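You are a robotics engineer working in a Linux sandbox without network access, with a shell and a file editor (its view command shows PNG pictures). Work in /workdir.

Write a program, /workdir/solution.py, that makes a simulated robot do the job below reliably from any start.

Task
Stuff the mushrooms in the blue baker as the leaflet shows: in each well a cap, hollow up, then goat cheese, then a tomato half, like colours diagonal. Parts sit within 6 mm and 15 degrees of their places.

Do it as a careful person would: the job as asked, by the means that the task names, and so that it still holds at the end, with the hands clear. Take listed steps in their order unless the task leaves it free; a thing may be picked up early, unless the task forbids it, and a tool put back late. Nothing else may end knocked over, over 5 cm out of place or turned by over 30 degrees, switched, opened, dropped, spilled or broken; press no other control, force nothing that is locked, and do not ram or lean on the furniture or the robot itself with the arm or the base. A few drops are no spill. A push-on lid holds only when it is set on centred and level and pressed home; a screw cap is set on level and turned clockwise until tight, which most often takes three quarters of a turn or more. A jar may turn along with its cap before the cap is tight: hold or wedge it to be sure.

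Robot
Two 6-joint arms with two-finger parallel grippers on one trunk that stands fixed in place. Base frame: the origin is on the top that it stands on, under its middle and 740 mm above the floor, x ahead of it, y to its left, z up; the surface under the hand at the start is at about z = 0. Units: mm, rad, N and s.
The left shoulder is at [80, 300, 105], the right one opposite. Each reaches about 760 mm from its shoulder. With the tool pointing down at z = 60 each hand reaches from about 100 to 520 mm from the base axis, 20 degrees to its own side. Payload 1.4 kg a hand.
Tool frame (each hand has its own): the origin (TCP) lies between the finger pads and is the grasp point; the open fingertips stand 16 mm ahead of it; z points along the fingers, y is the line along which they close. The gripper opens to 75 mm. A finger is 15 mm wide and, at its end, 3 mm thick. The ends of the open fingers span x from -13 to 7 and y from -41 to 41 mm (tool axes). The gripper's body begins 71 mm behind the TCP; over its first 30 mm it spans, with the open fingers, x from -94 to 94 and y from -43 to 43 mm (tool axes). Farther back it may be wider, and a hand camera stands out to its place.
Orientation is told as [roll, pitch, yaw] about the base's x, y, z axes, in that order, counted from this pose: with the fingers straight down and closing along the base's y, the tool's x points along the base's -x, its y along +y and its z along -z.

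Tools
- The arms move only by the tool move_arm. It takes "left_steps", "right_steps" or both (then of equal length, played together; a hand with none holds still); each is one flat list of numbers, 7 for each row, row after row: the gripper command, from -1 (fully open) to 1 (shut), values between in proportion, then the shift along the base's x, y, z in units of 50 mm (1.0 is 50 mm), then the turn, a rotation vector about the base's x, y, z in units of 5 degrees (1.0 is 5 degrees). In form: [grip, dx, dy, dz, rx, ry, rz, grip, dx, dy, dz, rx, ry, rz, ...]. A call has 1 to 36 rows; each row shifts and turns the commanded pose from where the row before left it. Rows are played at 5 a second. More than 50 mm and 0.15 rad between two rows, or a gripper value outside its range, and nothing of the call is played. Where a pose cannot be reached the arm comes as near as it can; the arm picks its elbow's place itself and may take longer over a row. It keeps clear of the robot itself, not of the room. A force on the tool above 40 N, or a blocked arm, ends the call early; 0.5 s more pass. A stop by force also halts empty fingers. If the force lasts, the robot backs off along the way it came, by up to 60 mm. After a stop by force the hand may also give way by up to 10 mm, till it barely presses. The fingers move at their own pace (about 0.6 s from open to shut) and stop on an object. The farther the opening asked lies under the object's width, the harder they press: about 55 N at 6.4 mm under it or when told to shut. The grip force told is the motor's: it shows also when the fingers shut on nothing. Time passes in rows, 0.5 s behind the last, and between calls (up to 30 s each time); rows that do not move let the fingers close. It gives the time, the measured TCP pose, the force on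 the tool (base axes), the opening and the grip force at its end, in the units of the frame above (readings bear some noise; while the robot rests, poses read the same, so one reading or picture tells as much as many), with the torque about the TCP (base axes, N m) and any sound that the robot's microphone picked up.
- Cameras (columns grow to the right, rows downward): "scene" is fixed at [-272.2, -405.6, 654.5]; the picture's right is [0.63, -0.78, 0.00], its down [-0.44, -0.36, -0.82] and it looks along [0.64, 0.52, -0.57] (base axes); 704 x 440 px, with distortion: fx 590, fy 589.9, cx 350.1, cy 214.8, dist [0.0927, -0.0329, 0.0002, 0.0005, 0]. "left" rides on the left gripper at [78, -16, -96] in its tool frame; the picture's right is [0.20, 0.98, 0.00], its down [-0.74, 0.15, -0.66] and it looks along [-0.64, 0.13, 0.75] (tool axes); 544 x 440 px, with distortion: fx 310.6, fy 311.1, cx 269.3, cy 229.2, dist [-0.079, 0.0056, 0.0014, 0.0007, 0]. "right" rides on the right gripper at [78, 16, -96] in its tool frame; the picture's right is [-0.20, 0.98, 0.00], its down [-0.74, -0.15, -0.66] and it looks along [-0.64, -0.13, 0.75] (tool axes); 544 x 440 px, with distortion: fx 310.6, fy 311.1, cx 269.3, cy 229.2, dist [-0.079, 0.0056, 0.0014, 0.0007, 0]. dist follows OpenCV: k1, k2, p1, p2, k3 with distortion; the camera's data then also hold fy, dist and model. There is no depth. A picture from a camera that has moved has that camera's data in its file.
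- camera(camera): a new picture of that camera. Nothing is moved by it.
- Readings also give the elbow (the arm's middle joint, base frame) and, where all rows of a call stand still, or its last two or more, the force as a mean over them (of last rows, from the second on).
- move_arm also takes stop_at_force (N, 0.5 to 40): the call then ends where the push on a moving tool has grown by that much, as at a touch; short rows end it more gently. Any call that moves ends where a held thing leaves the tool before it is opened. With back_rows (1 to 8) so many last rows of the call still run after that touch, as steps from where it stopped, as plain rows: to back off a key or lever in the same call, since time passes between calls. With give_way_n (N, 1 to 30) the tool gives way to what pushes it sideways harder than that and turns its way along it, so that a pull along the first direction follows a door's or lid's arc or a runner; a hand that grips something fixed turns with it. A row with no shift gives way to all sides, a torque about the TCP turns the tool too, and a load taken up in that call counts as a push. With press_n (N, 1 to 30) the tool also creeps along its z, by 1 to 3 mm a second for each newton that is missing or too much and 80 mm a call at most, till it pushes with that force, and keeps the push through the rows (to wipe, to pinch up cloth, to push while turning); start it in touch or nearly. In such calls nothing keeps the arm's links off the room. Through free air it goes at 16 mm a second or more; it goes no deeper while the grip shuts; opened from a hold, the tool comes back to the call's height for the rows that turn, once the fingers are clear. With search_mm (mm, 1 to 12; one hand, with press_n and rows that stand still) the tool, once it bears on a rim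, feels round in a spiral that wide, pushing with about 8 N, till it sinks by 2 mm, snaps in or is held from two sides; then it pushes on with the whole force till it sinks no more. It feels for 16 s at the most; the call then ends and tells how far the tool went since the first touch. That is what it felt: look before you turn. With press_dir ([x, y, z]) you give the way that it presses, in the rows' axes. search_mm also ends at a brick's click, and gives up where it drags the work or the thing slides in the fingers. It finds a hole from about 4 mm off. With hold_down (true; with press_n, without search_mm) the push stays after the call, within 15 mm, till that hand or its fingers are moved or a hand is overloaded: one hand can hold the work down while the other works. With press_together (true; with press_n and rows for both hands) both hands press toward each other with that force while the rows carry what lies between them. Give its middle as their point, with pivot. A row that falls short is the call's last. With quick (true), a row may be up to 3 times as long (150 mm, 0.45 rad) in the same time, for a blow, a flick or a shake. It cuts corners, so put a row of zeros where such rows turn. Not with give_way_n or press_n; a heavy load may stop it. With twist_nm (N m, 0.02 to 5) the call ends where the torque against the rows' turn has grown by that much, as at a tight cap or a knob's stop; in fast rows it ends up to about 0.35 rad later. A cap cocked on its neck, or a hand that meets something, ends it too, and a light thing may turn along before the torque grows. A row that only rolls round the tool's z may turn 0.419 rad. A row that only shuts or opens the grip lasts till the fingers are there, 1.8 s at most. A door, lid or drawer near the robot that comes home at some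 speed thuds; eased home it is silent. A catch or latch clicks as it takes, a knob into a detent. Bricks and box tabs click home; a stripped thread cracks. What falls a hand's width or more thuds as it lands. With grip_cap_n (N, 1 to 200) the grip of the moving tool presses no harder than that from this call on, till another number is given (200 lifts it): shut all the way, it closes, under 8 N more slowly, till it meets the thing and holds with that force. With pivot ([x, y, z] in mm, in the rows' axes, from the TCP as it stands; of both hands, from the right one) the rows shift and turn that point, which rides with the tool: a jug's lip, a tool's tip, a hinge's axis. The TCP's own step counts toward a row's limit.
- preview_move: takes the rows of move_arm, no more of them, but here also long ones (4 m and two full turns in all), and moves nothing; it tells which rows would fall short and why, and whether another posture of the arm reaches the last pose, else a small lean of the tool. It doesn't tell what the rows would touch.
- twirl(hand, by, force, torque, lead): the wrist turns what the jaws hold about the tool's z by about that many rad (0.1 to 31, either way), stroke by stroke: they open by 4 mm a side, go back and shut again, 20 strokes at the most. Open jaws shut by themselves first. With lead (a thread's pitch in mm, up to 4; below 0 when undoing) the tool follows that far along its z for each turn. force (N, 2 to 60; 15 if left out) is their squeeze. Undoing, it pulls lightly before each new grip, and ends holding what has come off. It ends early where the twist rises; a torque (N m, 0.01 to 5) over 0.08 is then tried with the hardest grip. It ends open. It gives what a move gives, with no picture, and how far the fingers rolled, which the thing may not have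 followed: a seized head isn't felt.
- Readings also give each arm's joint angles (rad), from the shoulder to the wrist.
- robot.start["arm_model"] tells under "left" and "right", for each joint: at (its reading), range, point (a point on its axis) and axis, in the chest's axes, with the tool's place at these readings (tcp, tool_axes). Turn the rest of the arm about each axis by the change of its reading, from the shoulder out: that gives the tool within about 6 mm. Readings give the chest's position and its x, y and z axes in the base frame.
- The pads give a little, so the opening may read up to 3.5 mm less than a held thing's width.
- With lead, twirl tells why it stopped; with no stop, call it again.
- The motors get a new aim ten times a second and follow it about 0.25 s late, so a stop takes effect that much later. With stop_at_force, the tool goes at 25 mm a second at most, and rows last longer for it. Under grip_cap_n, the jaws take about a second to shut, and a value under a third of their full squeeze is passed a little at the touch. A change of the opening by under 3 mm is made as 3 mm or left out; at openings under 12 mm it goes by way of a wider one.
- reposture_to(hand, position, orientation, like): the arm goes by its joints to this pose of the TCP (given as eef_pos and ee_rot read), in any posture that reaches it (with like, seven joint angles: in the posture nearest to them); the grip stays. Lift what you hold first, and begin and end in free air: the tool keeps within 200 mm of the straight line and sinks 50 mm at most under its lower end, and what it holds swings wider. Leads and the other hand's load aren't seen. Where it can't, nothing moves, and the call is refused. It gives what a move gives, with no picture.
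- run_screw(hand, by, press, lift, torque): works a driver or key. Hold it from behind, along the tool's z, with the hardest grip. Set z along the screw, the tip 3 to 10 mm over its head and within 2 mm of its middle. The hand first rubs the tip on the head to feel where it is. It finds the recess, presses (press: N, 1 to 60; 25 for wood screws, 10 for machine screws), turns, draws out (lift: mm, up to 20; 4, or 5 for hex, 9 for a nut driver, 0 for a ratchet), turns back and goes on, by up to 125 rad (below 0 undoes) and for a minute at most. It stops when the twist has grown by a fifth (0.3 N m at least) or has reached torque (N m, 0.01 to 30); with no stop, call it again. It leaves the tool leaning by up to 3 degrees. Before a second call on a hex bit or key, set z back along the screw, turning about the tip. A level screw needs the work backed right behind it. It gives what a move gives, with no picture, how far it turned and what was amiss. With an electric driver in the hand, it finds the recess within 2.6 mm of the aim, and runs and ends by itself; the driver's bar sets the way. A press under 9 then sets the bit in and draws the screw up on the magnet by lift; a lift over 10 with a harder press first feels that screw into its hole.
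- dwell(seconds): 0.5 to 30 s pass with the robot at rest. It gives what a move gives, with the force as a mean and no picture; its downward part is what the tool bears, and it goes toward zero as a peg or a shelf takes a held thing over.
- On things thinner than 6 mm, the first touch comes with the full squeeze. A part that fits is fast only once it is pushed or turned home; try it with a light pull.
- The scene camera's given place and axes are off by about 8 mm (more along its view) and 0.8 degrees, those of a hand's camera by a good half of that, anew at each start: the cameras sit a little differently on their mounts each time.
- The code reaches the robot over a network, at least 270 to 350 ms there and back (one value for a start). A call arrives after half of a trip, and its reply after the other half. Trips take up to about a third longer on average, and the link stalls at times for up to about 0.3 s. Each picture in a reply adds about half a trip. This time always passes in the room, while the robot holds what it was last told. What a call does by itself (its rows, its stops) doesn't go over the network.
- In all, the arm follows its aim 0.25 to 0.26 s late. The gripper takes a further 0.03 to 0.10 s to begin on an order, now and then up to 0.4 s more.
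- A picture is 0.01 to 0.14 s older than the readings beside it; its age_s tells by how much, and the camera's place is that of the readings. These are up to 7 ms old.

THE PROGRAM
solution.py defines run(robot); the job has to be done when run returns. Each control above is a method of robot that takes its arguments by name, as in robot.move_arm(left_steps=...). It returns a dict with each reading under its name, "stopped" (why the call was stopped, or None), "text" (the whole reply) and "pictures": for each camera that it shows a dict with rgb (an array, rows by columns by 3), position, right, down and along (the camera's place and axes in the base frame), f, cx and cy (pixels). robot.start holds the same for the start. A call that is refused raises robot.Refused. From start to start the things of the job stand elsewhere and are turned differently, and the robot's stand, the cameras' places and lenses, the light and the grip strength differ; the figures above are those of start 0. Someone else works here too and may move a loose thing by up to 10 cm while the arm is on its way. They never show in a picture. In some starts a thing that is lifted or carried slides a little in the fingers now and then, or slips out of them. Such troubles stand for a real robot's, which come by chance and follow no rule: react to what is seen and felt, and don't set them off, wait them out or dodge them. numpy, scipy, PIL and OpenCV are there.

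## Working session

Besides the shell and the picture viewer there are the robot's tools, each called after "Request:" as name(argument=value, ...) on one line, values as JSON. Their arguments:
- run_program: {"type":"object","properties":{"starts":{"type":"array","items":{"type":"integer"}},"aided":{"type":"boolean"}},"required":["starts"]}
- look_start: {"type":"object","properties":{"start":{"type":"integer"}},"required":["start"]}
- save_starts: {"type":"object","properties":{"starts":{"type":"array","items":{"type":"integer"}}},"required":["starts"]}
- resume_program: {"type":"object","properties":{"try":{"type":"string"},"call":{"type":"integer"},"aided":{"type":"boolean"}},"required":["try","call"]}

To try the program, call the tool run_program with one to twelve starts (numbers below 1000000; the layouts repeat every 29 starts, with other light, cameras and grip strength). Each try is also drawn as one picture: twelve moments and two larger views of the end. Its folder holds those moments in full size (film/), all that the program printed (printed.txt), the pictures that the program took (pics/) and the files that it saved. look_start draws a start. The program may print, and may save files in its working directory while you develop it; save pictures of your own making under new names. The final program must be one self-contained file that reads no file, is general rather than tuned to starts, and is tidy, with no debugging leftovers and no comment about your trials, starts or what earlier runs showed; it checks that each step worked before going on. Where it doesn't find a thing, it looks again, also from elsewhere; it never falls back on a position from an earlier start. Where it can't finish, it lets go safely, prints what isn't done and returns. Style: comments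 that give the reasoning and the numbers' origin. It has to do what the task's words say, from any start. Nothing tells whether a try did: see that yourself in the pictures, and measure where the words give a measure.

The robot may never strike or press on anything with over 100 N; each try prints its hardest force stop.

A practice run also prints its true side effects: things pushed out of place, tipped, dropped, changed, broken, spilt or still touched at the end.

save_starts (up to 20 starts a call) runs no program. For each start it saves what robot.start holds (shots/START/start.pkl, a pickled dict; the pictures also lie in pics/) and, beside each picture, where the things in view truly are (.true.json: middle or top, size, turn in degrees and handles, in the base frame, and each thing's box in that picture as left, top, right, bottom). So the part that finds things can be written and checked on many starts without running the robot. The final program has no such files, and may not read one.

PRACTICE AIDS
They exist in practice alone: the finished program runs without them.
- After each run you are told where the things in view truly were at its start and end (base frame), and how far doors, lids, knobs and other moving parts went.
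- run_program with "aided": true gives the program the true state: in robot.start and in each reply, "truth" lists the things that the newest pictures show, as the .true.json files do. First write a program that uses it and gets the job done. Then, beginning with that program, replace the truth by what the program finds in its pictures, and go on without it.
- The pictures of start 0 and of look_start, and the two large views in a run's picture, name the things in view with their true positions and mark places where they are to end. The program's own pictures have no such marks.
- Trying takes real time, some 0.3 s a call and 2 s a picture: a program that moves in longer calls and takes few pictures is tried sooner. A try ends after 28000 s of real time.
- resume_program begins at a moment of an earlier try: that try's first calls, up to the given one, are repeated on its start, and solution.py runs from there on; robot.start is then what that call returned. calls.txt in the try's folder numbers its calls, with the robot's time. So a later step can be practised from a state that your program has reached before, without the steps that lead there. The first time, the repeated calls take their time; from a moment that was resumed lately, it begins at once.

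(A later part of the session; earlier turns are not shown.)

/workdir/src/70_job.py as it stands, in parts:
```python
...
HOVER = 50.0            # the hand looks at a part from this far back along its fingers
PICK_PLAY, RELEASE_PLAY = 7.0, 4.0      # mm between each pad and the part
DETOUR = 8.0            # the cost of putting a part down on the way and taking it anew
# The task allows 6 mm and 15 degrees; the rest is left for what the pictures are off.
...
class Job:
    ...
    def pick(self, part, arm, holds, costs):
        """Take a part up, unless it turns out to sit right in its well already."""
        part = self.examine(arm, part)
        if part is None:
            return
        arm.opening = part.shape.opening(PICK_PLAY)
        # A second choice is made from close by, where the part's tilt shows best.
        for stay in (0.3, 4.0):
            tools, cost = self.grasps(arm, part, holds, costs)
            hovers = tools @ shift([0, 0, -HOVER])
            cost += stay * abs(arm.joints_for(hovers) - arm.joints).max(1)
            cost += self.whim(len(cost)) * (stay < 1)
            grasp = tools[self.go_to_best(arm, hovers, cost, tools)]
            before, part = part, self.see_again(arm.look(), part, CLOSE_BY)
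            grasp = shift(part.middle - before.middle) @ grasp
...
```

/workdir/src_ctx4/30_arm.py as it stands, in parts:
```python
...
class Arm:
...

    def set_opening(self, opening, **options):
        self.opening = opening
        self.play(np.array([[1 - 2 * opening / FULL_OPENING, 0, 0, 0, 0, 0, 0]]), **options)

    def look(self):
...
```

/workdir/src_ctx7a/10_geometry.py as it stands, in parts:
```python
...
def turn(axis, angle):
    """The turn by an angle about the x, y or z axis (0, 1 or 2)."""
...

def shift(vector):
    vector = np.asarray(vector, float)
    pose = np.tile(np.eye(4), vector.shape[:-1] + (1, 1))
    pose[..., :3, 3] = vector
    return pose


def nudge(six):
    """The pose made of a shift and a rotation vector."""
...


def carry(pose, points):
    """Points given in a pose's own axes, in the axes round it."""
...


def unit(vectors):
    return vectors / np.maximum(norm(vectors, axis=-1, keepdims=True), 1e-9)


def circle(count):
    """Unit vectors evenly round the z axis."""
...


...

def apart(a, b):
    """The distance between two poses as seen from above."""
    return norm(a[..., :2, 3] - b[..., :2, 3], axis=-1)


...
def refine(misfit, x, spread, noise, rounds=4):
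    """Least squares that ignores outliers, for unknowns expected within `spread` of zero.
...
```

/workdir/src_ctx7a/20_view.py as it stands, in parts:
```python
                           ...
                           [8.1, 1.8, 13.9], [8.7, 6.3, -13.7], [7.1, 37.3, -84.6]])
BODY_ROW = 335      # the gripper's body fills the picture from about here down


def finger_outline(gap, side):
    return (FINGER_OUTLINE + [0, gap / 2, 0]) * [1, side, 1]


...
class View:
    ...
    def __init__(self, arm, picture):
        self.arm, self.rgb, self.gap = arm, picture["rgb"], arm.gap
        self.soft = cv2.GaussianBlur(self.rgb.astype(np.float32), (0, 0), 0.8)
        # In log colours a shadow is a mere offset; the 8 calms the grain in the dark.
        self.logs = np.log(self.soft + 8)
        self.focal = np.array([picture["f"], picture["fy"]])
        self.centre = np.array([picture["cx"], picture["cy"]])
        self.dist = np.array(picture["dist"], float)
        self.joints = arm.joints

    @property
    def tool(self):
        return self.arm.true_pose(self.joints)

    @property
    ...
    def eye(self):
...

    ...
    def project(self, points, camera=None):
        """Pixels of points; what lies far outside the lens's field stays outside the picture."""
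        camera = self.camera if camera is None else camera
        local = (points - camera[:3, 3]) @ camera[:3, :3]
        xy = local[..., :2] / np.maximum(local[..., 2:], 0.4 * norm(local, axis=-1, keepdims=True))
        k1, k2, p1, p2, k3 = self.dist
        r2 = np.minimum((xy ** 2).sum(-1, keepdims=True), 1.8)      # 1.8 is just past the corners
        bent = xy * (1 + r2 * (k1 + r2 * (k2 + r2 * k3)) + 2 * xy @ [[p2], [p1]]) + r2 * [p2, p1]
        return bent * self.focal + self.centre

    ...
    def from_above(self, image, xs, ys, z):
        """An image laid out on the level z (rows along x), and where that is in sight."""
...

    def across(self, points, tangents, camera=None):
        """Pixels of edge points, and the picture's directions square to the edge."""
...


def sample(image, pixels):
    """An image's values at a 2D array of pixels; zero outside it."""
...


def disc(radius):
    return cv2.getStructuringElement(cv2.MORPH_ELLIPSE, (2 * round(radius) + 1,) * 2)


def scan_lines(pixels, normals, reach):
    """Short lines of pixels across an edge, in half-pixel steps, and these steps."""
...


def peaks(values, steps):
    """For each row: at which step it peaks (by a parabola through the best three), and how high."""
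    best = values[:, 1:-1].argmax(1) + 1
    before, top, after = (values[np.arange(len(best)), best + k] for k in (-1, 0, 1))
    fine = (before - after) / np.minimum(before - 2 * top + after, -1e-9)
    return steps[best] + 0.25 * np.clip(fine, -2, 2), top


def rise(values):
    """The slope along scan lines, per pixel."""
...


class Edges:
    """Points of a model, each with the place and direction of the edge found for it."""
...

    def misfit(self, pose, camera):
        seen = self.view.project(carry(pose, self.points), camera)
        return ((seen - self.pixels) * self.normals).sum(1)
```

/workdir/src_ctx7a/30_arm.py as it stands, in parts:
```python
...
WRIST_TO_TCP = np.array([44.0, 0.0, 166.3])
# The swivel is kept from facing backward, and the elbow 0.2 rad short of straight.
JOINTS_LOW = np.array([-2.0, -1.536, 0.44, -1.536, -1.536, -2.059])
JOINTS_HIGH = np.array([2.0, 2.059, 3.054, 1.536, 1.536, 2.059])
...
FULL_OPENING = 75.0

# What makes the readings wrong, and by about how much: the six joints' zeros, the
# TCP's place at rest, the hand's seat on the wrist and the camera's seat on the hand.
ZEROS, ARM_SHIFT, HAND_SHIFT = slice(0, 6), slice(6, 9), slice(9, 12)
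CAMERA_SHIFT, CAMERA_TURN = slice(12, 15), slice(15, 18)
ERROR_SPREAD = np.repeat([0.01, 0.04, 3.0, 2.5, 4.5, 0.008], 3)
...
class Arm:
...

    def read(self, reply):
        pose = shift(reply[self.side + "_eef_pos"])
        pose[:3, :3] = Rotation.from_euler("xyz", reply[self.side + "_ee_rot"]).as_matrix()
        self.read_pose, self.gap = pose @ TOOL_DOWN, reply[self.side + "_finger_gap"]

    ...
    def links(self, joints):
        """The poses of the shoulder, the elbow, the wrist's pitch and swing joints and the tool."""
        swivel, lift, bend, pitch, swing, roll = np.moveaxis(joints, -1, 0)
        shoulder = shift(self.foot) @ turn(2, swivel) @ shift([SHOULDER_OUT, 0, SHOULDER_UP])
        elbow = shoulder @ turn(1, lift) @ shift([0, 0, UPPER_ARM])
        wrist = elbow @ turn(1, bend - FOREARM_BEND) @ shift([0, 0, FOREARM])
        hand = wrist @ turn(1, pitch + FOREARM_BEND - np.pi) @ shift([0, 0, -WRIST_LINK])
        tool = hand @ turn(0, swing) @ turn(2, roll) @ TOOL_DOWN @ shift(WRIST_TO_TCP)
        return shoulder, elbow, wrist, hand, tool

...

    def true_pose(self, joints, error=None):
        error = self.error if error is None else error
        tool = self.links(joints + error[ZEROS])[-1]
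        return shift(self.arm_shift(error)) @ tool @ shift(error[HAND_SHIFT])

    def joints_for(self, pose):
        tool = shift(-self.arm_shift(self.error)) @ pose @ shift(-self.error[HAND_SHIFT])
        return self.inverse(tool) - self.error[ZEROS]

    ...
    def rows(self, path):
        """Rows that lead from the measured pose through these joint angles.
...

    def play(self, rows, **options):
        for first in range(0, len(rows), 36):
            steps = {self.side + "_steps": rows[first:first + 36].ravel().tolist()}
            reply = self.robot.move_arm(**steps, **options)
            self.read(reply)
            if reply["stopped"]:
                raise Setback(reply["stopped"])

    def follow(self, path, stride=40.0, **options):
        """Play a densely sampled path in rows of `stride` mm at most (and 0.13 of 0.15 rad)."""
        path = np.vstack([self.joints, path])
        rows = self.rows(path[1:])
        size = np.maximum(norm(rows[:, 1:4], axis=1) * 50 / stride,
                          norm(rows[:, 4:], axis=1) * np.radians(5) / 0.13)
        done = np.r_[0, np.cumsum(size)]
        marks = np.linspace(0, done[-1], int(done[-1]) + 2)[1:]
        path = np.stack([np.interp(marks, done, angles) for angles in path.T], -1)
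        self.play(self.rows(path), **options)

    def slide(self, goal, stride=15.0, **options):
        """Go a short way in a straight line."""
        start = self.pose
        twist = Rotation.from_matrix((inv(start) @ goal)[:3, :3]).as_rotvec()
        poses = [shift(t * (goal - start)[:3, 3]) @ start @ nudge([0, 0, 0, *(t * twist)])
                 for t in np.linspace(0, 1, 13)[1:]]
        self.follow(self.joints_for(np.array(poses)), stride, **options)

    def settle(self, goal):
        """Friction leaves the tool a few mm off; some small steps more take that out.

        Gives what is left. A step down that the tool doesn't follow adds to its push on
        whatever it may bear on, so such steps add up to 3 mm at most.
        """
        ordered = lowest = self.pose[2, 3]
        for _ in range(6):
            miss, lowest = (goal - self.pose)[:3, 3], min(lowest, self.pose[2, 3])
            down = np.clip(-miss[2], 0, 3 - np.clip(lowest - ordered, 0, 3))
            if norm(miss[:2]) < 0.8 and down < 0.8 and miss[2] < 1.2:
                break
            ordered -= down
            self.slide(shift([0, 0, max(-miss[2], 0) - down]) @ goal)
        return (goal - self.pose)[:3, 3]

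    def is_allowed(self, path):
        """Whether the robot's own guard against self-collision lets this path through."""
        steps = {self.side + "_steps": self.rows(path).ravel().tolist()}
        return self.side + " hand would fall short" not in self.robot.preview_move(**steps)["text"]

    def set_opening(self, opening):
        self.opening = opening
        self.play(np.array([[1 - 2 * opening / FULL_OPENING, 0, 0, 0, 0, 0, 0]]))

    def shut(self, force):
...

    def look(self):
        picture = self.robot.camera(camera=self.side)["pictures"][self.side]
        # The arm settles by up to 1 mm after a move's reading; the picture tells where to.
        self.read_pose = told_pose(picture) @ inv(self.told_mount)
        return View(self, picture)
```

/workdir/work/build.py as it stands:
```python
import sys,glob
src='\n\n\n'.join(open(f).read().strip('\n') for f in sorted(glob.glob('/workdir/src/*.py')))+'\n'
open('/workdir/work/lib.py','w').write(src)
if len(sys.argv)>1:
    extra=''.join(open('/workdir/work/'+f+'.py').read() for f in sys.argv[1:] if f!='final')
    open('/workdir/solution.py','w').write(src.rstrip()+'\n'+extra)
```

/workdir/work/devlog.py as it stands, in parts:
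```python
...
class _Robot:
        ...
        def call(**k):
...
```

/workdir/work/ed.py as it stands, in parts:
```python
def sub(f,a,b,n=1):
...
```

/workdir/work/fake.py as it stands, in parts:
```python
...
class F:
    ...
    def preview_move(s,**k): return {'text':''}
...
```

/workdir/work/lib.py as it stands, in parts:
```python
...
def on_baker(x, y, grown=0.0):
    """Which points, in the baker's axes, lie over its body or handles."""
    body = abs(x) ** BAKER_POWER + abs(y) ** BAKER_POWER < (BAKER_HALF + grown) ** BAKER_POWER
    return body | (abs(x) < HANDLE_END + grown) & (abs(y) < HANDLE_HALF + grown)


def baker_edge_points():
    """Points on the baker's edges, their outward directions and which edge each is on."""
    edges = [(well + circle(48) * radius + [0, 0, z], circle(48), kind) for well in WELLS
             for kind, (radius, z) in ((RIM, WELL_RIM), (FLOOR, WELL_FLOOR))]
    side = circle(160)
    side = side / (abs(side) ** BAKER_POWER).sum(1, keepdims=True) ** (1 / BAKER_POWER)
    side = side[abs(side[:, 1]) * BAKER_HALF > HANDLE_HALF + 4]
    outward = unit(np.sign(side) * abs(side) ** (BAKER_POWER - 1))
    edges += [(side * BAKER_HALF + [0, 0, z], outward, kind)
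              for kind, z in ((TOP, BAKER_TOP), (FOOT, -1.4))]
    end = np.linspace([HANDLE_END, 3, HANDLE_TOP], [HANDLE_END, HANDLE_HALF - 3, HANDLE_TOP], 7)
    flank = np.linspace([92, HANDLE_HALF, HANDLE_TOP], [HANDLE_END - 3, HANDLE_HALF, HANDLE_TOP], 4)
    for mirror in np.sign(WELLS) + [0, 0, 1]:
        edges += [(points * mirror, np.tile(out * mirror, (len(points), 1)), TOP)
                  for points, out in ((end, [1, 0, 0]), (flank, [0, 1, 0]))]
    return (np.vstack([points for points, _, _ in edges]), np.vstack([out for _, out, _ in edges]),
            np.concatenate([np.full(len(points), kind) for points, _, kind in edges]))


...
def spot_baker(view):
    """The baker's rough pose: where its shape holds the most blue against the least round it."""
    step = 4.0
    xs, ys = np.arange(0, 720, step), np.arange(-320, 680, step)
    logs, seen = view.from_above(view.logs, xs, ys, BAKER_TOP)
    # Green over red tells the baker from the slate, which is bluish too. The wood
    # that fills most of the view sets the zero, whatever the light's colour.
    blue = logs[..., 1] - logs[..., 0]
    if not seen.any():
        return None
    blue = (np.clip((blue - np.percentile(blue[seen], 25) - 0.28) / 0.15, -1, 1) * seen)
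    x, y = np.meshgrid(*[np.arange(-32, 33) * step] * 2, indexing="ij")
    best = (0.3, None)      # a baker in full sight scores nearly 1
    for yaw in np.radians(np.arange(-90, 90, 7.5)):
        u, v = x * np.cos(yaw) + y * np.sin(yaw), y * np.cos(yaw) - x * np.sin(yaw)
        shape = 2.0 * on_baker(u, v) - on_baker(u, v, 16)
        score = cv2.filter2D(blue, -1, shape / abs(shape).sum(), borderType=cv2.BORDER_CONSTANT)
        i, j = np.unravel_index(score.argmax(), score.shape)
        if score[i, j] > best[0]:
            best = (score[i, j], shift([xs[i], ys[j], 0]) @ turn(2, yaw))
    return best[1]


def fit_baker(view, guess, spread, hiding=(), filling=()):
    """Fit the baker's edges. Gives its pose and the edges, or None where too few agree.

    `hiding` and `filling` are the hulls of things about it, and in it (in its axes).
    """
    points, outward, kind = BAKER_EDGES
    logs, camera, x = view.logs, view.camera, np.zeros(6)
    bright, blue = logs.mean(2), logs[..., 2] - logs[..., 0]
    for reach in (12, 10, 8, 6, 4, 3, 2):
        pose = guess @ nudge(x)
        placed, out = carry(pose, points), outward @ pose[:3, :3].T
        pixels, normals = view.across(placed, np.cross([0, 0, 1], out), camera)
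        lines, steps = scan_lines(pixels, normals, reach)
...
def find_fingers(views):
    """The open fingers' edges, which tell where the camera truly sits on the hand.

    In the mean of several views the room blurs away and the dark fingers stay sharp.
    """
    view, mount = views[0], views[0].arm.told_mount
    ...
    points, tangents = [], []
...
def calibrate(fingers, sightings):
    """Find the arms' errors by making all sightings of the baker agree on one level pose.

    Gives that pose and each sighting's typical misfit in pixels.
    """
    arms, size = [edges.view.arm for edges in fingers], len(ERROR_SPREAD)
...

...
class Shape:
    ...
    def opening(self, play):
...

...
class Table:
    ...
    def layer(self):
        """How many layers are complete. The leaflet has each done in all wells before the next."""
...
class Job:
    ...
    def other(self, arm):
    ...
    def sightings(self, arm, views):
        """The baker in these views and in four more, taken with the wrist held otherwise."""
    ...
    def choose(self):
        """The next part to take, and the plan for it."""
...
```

```bash
cd /workdir/work; export OMP_NUM_THREADS=1; cat > e_tmp.py <<'EOF'
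from ed import *
sub('30_arm.py', '''    def set_opening(self, opening):
        self.opening = opening
        self.play(np.array([[1 - 2 * opening / FULL_OPENING, 0, 0, 0, 0, 0, 0]]))
''', '''    def set_opening(self, opening, **options):
        self.opening = opening
        self.play(np.array([[1 - 2 * opening / FULL_OPENING, 0, 0, 0, 0, 0, 0]]), **options)
''')
sub('70_job.py', """        arm.opening = part.shape.opening(PICK_PLAY)
        # A second""", """        arm.set_opening(part.shape.opening(PICK_PLAY), grip_cap_n=200)      # exact only without a limit
        # A second""")
sub('70_job.py', """PICK_PLAY, RELEASE_PLAY = 7.0, 4.0      # mm between each pad and the part
""", """# The mm between each pad and a part. Under a grip limit the jaws close in steps of 3 mm, and
# the one that meets the part is made in full: from 14.2 mm too wide it presses 0.8 mm in.
PICK_PLAY, RELEASE_PLAY = 7.1, 4.0
""")
EOF
python3 e_tmp.py; python3 build.py; for s in 88 89 91; do echo "== $s"; python3 tr.py 028_start$s 260 | grep -vE "^inspect|^deliver" | grep -A60 -m1 -E "None|RECOVER [0-9]+ no" | cut -c1-100 | head -32; done
```

```text
== 88
examine v150 red None gap 74.9 TRUE ([334.0, 99.0, 26.0], 141, -144.0)
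RECOVER 578 the red wasn't seen where it lay
PICK 580 left yellow [423.6 -104.1 13.6] lean 3 holds 17
DELIVER 592 left
PICK 608 left red [97.6 -111.5 11.5] lean 1 holds 17
examine v159 red [0.1 0.4 -0.1] lean 3 z -0.4 gap 74.9 TRUE ([94.0, -109.0, 11.0], 0, -74.0)
pick v160 red [1.8 0.2 2.1] lean 2 z 1.6 gap 53.0
pick v161 red [1.2 -0.3 2.1] lean 0 z 2.0 gap 37.8
DELIVER 625 left
examine v165 red [-0.6 -0.7 0. ] lean 1 z 41.3 gap 74.5 TRUE ([371.0, 182.0, 52.0], 0, -8.0)
PICK 643 left red [329.6 131. 25.6] lean 0 holds 17
examine v166 red None gap 74.5 TRUE ([334.0, 99.0, 26.0], 141, -144.0)
RECOVER 645 the red wasn't seen where it lay
PICK 647 left red [335.9 100.6 27. ] lean 81 holds 18
examine v168 red [-0. 0.2 -0.3] lean 87 z 14.8 gap 74.5 TRUE ([334.0, 99.0, 26.0], 141, -144.0)
pick v169 red None gap 40.6
RECOVER 652 the red wasn't seen where it lay
PICK 656 left red [336.9 100.8 27.6] lean 87 holds 18
examine v171 red [-0.3 0.1 -0.1] lean 77 z 14.7 gap 74.5 TRUE ([334.0, 99.0, 26.0], 141, -144.0)
RECOVER 658 no free way
PICK 660 left red [334.7 100. 27.1] lean 81 holds 18
examine v173 red [-0. 0. 0.1] lean 83 z 14.8 gap 74.5 TRUE ([334.0, 99.0, 26.0], 141, -144.0)
RECOVER 662 no free way
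examine v175 red [-0.1 0.1 0.1] lean 81 z 14.8 gap 74.5 TRUE ([334.0, 99.0, 26.0], 141, -144.0)
RECOVER 666 no hand can get at the parts
examine v177 red [0.3 -0.3 0.3] lean 26 z 15.3 gap 74.5 TRUE ([334.0, 99.0, 26.0], 141, -144.0)
RECOVER 670 no hand can get at the parts
PICK 672 left red [336.3 100.8 27.4] lean 87 holds 18
examine v179 red [-0. 0. 0.1] lean 88 z 15.1 gap 74.5 TRUE ([334.0, 99.0, 26.0], 141, -144.0)
pick v180 red [-0.8 -0.4 -0.6] lean 82 z 13.7 gap 40.6
pick v181 red None gap 40.6
RECOVER 680 the red wasn't seen where it lay
== 89
examine v124 yellow None gap 75.0 TRUE ([333.0, -27.0, 13.0], 89, -33.0)
RECOVER 480 the yellow wasn't seen where it lay
PICK 482 right yellow [133.1 26.6 9.9] lean 2 holds 17
examine v126 yellow [0.2 -0.7 -0.8] lean 4 z -1.0 gap 74.7 TRUE ([137.0, 25.0, 11.0], 0, 78.0)
pick v127 yellow [-0.8 0.6 -0.5] lean 1 z -0.7 gap 46.5
pick v128 yellow [-0.1 -0.4 -0.2] lean 0 z -0.2 gap 40.7
DELIVER 496 right
examine v133 yellow [-1.3 -0.9 -0.2] lean 1 z 40.5 gap 74.9 TRUE ([396.0, 31.0, 52.0], 0, 49.0)
PICK 527 left red [204.2 -117.4 19.8] lean 2 holds 17
DELIVER 542 left
PICK 562 left yellow [361.5 -2.5 25.6] lean 0 holds 17
examine v142 yellow None gap 74.3 TRUE ([333.0, -27.0, 13.0], 89, -33.0)
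RECOVER 564 the yellow wasn't seen where it lay
examine v144 yellow [-0.7 -1.1 -1.3] lean 88 z -1.8 gap 74.9 TRUE ([333.0, -27.0, 13.0], 89, -33.0)
RECOVER 569 no hand can get at the parts
examine v146 yellow [-0.8 -0.5 -1.2] lean 88 z -1.3 gap 74.9 TRUE ([333.0, -27.0, 13.0], 89, -33.0)
RECOVER 575 no hand can get at the parts
examine v148 yellow [0.2 -1.2 -1. ] lean 85 z -1.3 gap 74.9 TRUE ([333.0, -27.0, 13.0], 89, -33.0)
RECOVER 581 no hand can get at the parts
examine v150 yellow [-1.3 -0.1 -0.8] lean 88 z -0.9 gap 74.9 TRUE ([333.0, -27.0, 13.0], 89, -33.0)
RECOVER 587 no hand can get at the parts
examine v152 yellow [-0.4 -0.8 -1.3] lean 88 z -1.4 gap 74.9 TRUE ([333.0, -27.0, 13.0], 89, -33.0)
RECOVER 593 no hand can get at the parts
examine v154 yellow [-0.6 -0.4 -1.3] lean 87 z -1.4 gap 74.9 TRUE ([333.0, -27.0, 13.0], 89, -33.0)
RECOVER 599 no hand can get at the parts
examine v156 yellow [-0.5 -0.5 -1.2] lean 86 z -1.3 gap 74.9 TRUE ([333.0, -27.0, 13.0], 89, -33.0)
RECOVER 605 no hand can get at the parts
examine v158 yellow [-0.3 -0.9 -1.3] lean 88 z -1.4 gap 74.9 TRUE ([333.0, -27.0, 13.0], 89, -33.0)
RECOVER 611 no hand can get at the parts
examine v160 yellow [-0.7 -0.8 -1.2] lean 88 z -1.4 gap 74.9 TRUE ([333.0, -27.0, 13.0], 89, -33.0)
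RECOVER 617 no hand can get at the parts
examine v162 yellow [-0.9 -0.2 -0.8] lean 88 z -0.9 gap 74.9 TRUE ([333.0, -27.0, 13.0], 89, -33.0)
== 91
examine v122 yellow None gap 75.0 TRUE ([371.0, 5.0, 11.0], 145, 139.0)
RECOVER 505 the yellow wasn't seen where it lay
PICK 508 right yellow [370.6 2.6 15.3] lean 29 holds 17
examine v124 yellow [0. 0.1 0.2] lean 2 z 0.1 gap 75.0
RECOVER 511 no free way
PICK 514 left red [134. -106.5 11.6] lean 1 holds 17
DELIVER 527 left
PICK 552 right yellow [462.2 -163.2 9.8] lean 6 holds 17
examine v135 yellow [-1. -0.7 -0.8] lean 14 z -1.5 gap 75.0 TRUE ([465.0, -166.0, 14.0], 20, -151.0)
pick v136 yellow [-0.3 -0.1 -1.6] lean 7 z -0.3 gap 38.9
pick v137 yellow [-1. -0.2 -0.4] lean 2 z -0.8 gap 38.9
pick v138 yellow [1.5 -0.8 -0.9] lean 1 z -1.1 gap 38.9
DELIVER 570 right
examine v143 yellow [0.5 1.7 -0.2] lean 3 z 40.8 gap 75.0 TRUE ([371.0, 69.0, 52.0], 0, -92.0)
examine v144 yellow [-0.1 0. 0.4] lean 87 z 0.3 gap 74.6 TRUE ([371.0, 5.0, 11.0], 144, 139.0)
examine v145 yellow None gap 74.6
RECOVER 606 the yellow wasn't seen where it lay
PICK 608 left yellow [370.6 5.3 15.2] lean 85 holds 18
examine v147 yellow [0. -0. 0.3] lean 89 z 0.2 gap 74.6 TRUE ([371.0, 5.0, 11.0], 144, 139.0)
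pick v148 yellow None gap 40.7
RECOVER 613 the yellow wasn't seen where it lay
PICK 617 left yellow [367.7 5.1 12.3] lean 76 holds 18
examine v150 yellow [-0.1 -0. 0. ] lean 84 z 0.1 gap 74.6 TRUE ([371.0, 5.0, 11.0], 144, 139.0)
pick v151 yellow None gap 40.7
RECOVER 622 the yellow wasn't seen where it lay
PICK 626 left yellow [368.4 3. 12.7] lean 84 holds 18
examine v153 yellow [0.2 -0. 0.3] lean 5 z -0.0 gap 74.6 TRUE ([371.0, 5.0, 11.0], 144, 139.0)
RECOVER 628 no free way
PICK 630 left yellow [372. -0.3 11.6] lean 0 holds 17
examine v155 yellow [-0.1 0.7 0.5] lean 2 z 0.0 gap 74.6 TRUE ([371.0, 5.0, 11.0], 144, 139.0)
pick v156 yellow None gap 40.7
RECOVER 635 the yellow wasn't seen where it lay
```

```bash
cd /workdir; cp -r src src_ctx8a
cat > src/00_head.py <<'EOF'
"""Stuff four mushrooms in the blue baker: a cap, a goat cheese and a tomato half in each well.

The leaflet has all four caps go in first, then the cheeses, then the tomato halves, red
on one diagonal and yellow on the other. The program goes about it like this:

1. Both hands look over the table. The readings are off by millimetres and degrees, so the
   baker, whose shape is known, serves as a ruler to find each arm's errors.
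2. The same views give a height map of the table and the places of the parts.
3. For each part, an arm and a hold are chosen that suit both its place and its well.
   Where none does, the part is put down on the way and taken anew.
4. The hand's camera guides the last millimetres. It sees the fingers, the part and the
   baker in one picture, so most of what the arm is still off cancels out.
5. Each part is looked at once it is let go, and the baker after each layer. Whatever has
   slipped, been moved or sits askew is looked for and taken again.

Lengths are in mm and angles in rad, unless degrees are named.
"""
import cv2
import numpy as np
from numpy.linalg import inv, norm
from scipy.ndimage import uniform_filter
from scipy.spatial.transform import Rotation
EOF
cd work; cat > e_tmp.py <<'EOF'
from ed import *
# ---- 10
sub('10_geometry.py', '''def shift(vector):
    vector''', '''def shift(vector):
    """The pose that only shifts."""
    vector''')
sub('10_geometry.py', '''def unit(vectors):
''', '''def unit(vectors):
    """Vectors scaled to length 1."""
''')
sub('10_geometry.py', '''def apart(a, b):''', '''def laid_flat(pose):
    """The level pose on the table that has the same place and heading."""
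    return shift([*pose[:2, 3], 0]) @ turn(2, np.arctan2(pose[1, 0], pose[0, 0]))


def apart(a, b):''')
# ---- 20
sub('20_view.py', '''def finger_outline(gap, side):
''', '''def finger_outline(gap, side):
    """That outline for the finger on one side (1 or -1) of an opening."""
''')
sub('20_view.py', '''        xy = local[..., :2] / np.maximum(local[..., 2:], 0.4 * norm(local, axis=-1, keepdims=True))
''', '''        depth = np.maximum(local[..., 2:], 0.4 * norm(local, axis=-1, keepdims=True))
        xy = local[..., :2] / depth
''')
sub('20_view.py', '''        self.joints = arm.joints

    @property
    def tool(self):
''', '''        self.joints = arm.joints

    @property
    def tool(self):
        """The tool's pose then, by what is known of the arm's errors now."""
''')
sub('20_view.py', '''def disc(radius):
''', '''def disc(radius):
    """A round kernel for growing and shrinking masks."""
''')
sub('20_view.py', '''    """For each row: at which step it peaks (by a parabola through the best three), and how high."""
''', '''    """For each row: where it peaks (by a parabola through its best three), and how high."""
''')
sub('20_view.py', '''    def misfit(self, pose, camera):
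''', '''    def misfit(self, pose, camera):
        """By how many pixels each point misses its edge, with the model at this pose."""
''')
# ---- 30
sub('30_arm.py', '''# The swivel is kept from facing backward, and the elbow 0.2 rad short of straight.
''', '''# Its ranges, but the swivel is kept from facing backward and the elbow 0.2 rad short of straight.
''')
sub('30_arm.py', '''# What makes the readings wrong, and by about how much: the six joints' zeros, the
# TCP's place at rest, the hand's seat on the wrist and the camera's seat on the hand.
''', '''# What makes the readings wrong: the six joints' zeros, the TCP's place at rest, the hand's
# seat on the wrist and the camera's seat on the hand. Their usual sizes follow the robot's
# data: fingertips some mm and 2 to 6 degrees off, a hand's camera 4.5 mm and half a degree.
''')
sub('30_arm.py', '''    def read(self, reply):
''', '''    def read(self, reply):
        """Take in the readings of a reply."""
''')
sub('30_arm.py', '''        """The poses of the shoulder, the elbow, the wrist's pitch and swing joints and the tool."""
''', '''        """The poses of the shoulder, the elbow, the wrist's two joints and the tool."""
''')
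sub('30_arm.py', '''    def true_pose(self, joints, error=None):
''', '''    def true_pose(self, joints, error=None):
        """Where the tool truly is when the joints read like this."""
''')
sub('30_arm.py', '''    def joints_for(self, pose):
''', '''    def joints_for(self, pose):
        """How the joints have to read for the tool to be truly at a pose."""
''')
sub('30_arm.py', '''    def play(self, rows, **options):
''', '''    def play(self, rows, **options):
        """Play rows, 36 to a call. A stop by force, a block or a slip is a setback."""
''')
sub('30_arm.py', '''    def follow(self, path, stride=40.0, **options):
''', '''    def follow(self, path, stride):
''')
sub('30_arm.py', "self.play(self.rows(path), **options)", "self.play(self.rows(path))")
sub('30_arm.py', '''    def slide(self, goal, stride=15.0, **options):''', '''    def slide(self, goal, stride=15.0):''')
sub('30_arm.py', "self.follow(self.joints_for(np.array(poses)), stride, **options)", "self.follow(self.joints_for(np.array(poses)), stride)")
sub('30_arm.py', '''            if norm(miss[:2]) < 0.8 and down < 0.8 and miss[2] < 1.2:
''', '''            if norm(miss[:2]) < 0.8 and down < 0.8 and miss[2] < 1.2:       # the joints' play
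''')
sub('30_arm.py', '''        return self.side + " hand would fall short" not in self.robot.preview_move(**steps)["text"]
''', '''        return f"{self.side} hand would fall short" not in self.robot.preview_move(**steps)["text"]
''')
sub('30_arm.py', '''    def set_opening(self, opening, **options):
''', '''    def set_opening(self, opening, **options):
        """Move the fingers alone."""
''')
sub('30_arm.py', '''    def look(self):
''', '''    def look(self):
        """A new view from this hand's camera."""
''')
EOF
python3 e_tmp.py
cat > ../src/40_baker.py <<'EOF'
# ---------------------------------------------------------------- the baker as a ruler

# The baker's measures, from edges fitted in close pictures. Its origin is under its
# middle, with x along the handles. Its outline is |x|^4.8 + |y|^4.8 = 88^4.8.
BAKER_HALF, BAKER_POWER, BAKER_TOP, BAKER_FOOT = 88.0, 4.8, 15.0, -1.4
HANDLE_END, HANDLE_HALF, HANDLE_TOP = 106.0, 30.0, 12.0
WELLS = 42.0 * np.array([[1, 1, 0], [-1, -1, 0], [1, -1, 0], [-1, 1, 0]])
WELL_RIM, WELL_FLOOR = (31.3, 13.6), (29.0, 7.3)      # radius and height of these edges
WELL_BOTTOM = 6.0
RIM, FLOOR, TOP, FOOT = range(4)        # the kinds of edge


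def on_baker(x, y, grown=0.0):
    """Which points, in the baker's axes, lie over its body or handles."""
    body = abs(x) ** BAKER_POWER + abs(y) ** BAKER_POWER < (BAKER_HALF + grown) ** BAKER_POWER
    return body | (abs(x) < HANDLE_END + grown) & (abs(y) < HANDLE_HALF + grown)


def facing_like(pose, other):
    """The baker looks the same turned by half a turn; this is the way nearer to another pose."""
    return pose @ turn(2, 0 if pose[:2, 0] @ other[:2, 0] >= 0 else np.pi)


def baker_edge_points():
    """Points on the baker's edges, their outward directions and which edge each is on."""
    edges = [(well + circle(48) * radius + [0, 0, z], circle(48), kind) for well in WELLS
             for kind, (radius, z) in ((RIM, WELL_RIM), (FLOOR, WELL_FLOOR))]
    side = circle(160)
    side = side / (abs(side) ** BAKER_POWER).sum(1, keepdims=True) ** (1 / BAKER_POWER)
    side = side[abs(side[:, 1]) * BAKER_HALF > HANDLE_HALF + 4]
    outward = unit(np.sign(side) * abs(side) ** (BAKER_POWER - 1))
    edges += [(side * BAKER_HALF + [0, 0, z], outward, kind)
              for kind, z in ((TOP, BAKER_TOP), (FOOT, BAKER_FOOT))]
    # A quarter of the handles' edges, short of their rounded corners.
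    corner = np.array([HANDLE_END, HANDLE_HALF, HANDLE_TOP])
    end = np.linspace(corner - [0, HANDLE_HALF - 3, 0], corner - [0, 3, 0], 7)
    flank = np.linspace(corner - [14, 0, 0], corner - [3, 0, 0], 4)
    for mirror in np.sign(WELLS) + [0, 0, 1]:
        edges += [(points * mirror, np.tile(out * mirror, (len(points), 1)), TOP)
                  for points, out in ((end, [1, 0, 0]), (flank, [0, 1, 0]))]
    points, outward, kinds = zip(*edges)
    return np.vstack(points), np.vstack(outward), np.repeat(kinds, list(map(len, points)))


BAKER_EDGES = baker_edge_points()


def spot_baker(view):
    """The baker's rough pose: where its shape holds the most blue against the least round it."""
    step = 4.0
    xs, ys = np.arange(0, 720, step), np.arange(-320, 680, step)
    logs, seen = view.from_above(view.logs, xs, ys, BAKER_TOP)
    if not seen.any():
        return None
    # Green over red tells the baker from the slate, which is bluish too: 0.28 lies between
    # them. The wood that fills most of the view sets the zero, whatever the light's colour.
    blue = logs[..., 1] - logs[..., 0]
    blue = np.clip((blue - np.percentile(blue[seen], 25) - 0.28) / 0.15, -1, 1) * seen
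    x, y = np.meshgrid(*[np.arange(-32, 33) * step] * 2, indexing="ij")
    best = (0.3, None)      # a baker in full sight scores nearly 1
    for yaw in np.radians(np.arange(-90, 90, 7.5)):
        u, v = x * np.cos(yaw) + y * np.sin(yaw), y * np.cos(yaw) - x * np.sin(yaw)
        shape = 2.0 * on_baker(u, v) - on_baker(u, v, 16)
        score = cv2.filter2D(blue, -1, shape / abs(shape).sum(), borderType=cv2.BORDER_CONSTANT)
        i, j = np.unravel_index(score.argmax(), score.shape)
        if score[i, j] > best[0]:
            best = (score[i, j], shift([xs[i], ys[j], 0]) @ turn(2, yaw))
    return best[1]


def fit_baker(view, guess, spread, hiding=(), filling=()):
    """Fit the baker's edges. Gives its pose and the edges, or None where too few agree.

    `hiding` and `filling` are the hulls of things about it, and in it (in its axes).
    """
    points, outward, kind = BAKER_EDGES
    logs, camera, x = view.logs, view.camera, np.zeros(6)
    bright, blue = logs.mean(2), logs[..., 2] - logs[..., 0]
    for reach in (12, 10, 8, 6, 4, 3, 2):       # pixels; the search narrows as the fit closes in
        pose = guess @ nudge(x)
        placed, out = carry(pose, points), outward @ pose[:3, :3].T
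        pixels, normals = view.across(placed, np.cross([0, 0, 1], out), camera)
        lines, steps = scan_lines(pixels, normals, reach)
        clear = sample(view.clear([*hiding, *(carry(pose, hull) for hull in filling)]), lines)
        # A wall shows its foot only from the side that it faces.
        facing = (unit(camera[:3, 3] - placed) * out).sum(1)
        shown = np.choose(kind, [facing < 0.6, facing < -0.15, facing < 0.1, facing > 0.15])
        shown &= clear[:, abs(steps) <= 1].all(1)
        # A well's wall is darker than the top and the floor; outside, the blue ends.
        signal = np.choose(kind[:, None], [sample(bright, lines), -sample(bright, lines),
                                           -sample(blue, lines), -sample(blue, lines)])
        offset, strength = peaks(rise(signal) * clear, steps)
        good = shown & (strength > FAINTEST_EDGE)
        if good.sum() < 30:     # under a third of one well's edges
            return None
        pixels = pixels + normals * offset[:, None]
        edges = Edges(view, points[good], pixels[good], normals[good])
        x = refine(lambda x: edges.misfit(guess @ nudge(x), camera), x, spread, blur_at(reach))
    agree = (abs(edges.misfit(guess @ nudge(x), camera)) < 1).sum()
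    return (guess @ nudge(x), edges) if agree > max(30, 0.55 * shown.sum()) else None


def find_baker(view, hiding=(), filling=(), before=np.eye(4)):
    """Find and fit the baker in a view whose camera may be off by 15 mm and 3 degrees."""
    guess = spot_baker(view)
    if guess is None:
        return None
    return fit_baker(view, facing_like(guess, before), np.repeat([15, 0.06], 3), hiding, filling)


def find_fingers(views):
    """The open fingers' edges, which tell where the camera truly sits on the hand.

    In the mean of several views the room blurs away and the dark fingers stay sharp.
    """
    view, mount = views[0], views[0].arm.told_mount
    mean = np.mean([each.logs.mean(2) for each in views], 0)
    points, tangents = [], []
    for side in (-1, 1):
        corners = finger_outline(view.gap, side)
        for a, b, count in zip(corners, corners[1:], (14, 3, 2, 8, 14)):
            for t in (np.arange(count) + 0.5) / count:
                points.append(a + t * (b - a))
                tangents.append(unit(a - b) * side)
    points, tangents = np.array(points[3:-3]), np.array(tangents[3:-3])
    # Try every shift of the camera up to three times its usual error, then close in.
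    # Each point's contrast is clipped, so that no single bright edge decides.
    normals = view.across(points, tangents, mount)[1]
    shifts = np.stack(np.meshgrid(*[np.arange(-14.0, 15)] * 3), -1).reshape(-1, 3)
    pixels = view.project(points - shifts[:, None], mount)
    soft = cv2.GaussianBlur(mean, (0, 0), 1.2)
    contrast = sample(soft, pixels + normals) - sample(soft, pixels - normals)
    x = np.zeros(len(ERROR_SPREAD))
    x[CAMERA_SHIFT] = shifts[np.clip(contrast, -0.04, 0.12).sum(1).argmax()]
    for reach in (5, 3, 2):
        pixels, normals = view.across(points, tangents, view.arm.mount(x))
        lines, steps = scan_lines(pixels, normals, reach)
        offset, strength = peaks(rise(sample(np.exp(mean), lines)), steps)
        good = strength > 2     # grey levels a pixel
        pixels = pixels + normals * offset[:, None]
        edges = Edges(view, points[good], pixels[good], normals[good])
        x = refine(lambda x: edges.misfit(np.eye(4), view.arm.mount(x)), x, ERROR_SPREAD, 0.4)
    view.arm.error = x
    return edges


def calibrate(fingers, sightings):
    """Find the arms' errors by making all sightings of the baker agree on one level pose.

    Gives that pose and each sighting's typical misfit in pixels.
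    """
    arms, start = [edges.view.arm for edges in fingers], laid_flat(sightings[0][0])

    def unpack(x):
        baker = start @ nudge([x[0], x[1], 0, 0, 0, x[2]])
        return baker, dict(zip(arms, x[3:].reshape(len(arms), -1)))

    def misfits(x):
        (baker, errors), found = unpack(x), []
        for pose, edges in sightings:
            arm, error = edges.view.arm, errors[edges.view.arm]
            camera = arm.true_pose(edges.view.joints, error) @ arm.mount(error)
            # A sighting is also off as a whole by the joints' play, so it counts half.
            found.append(edges.misfit(facing_like(baker, pose), camera) / 2)
        return found + [edges.misfit(np.eye(4), arm.mount(errors[arm]))
                        for edges, arm in zip(fingers, arms)]

    x = np.concatenate([np.zeros(3)] + [arm.error for arm in arms])
    spread = np.r_[50, 50, 0.2, np.tile(ERROR_SPREAD, len(arms))]
    for noise in (8, 3, 1, 0.5):
        x = refine(lambda x: np.concatenate(misfits(x)), x, spread, noise, rounds=3)
    baker, errors = unpack(x)
    for arm in arms:
        arm.error = errors[arm]
    return baker, np.array([2 * np.median(abs(each)) for each in misfits(x)[:len(sightings)]])
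EOF
cat > e_tmp.py <<'EOF'
from ed import *
sub('20_view.py', '''BODY_ROW = 335      # the gripper's body fills the picture from about here down
''', '''BODY_ROW = 335          # the gripper's body fills the picture from about here down
FAINTEST_EDGE = 0.025   # a change of 2.5 % a pixel stands just clear of the grain
''')
sub('20_view.py', '''def peaks(values, steps):''', '''def blur_at(reach):
    """How many pixels an edge may be off when it is sought this far: half a pixel at best."""
    return max(0.5, reach / 5)


def peaks(values, steps):''')
EOF
python3 e_tmp.py
```

```text
(no output)
```

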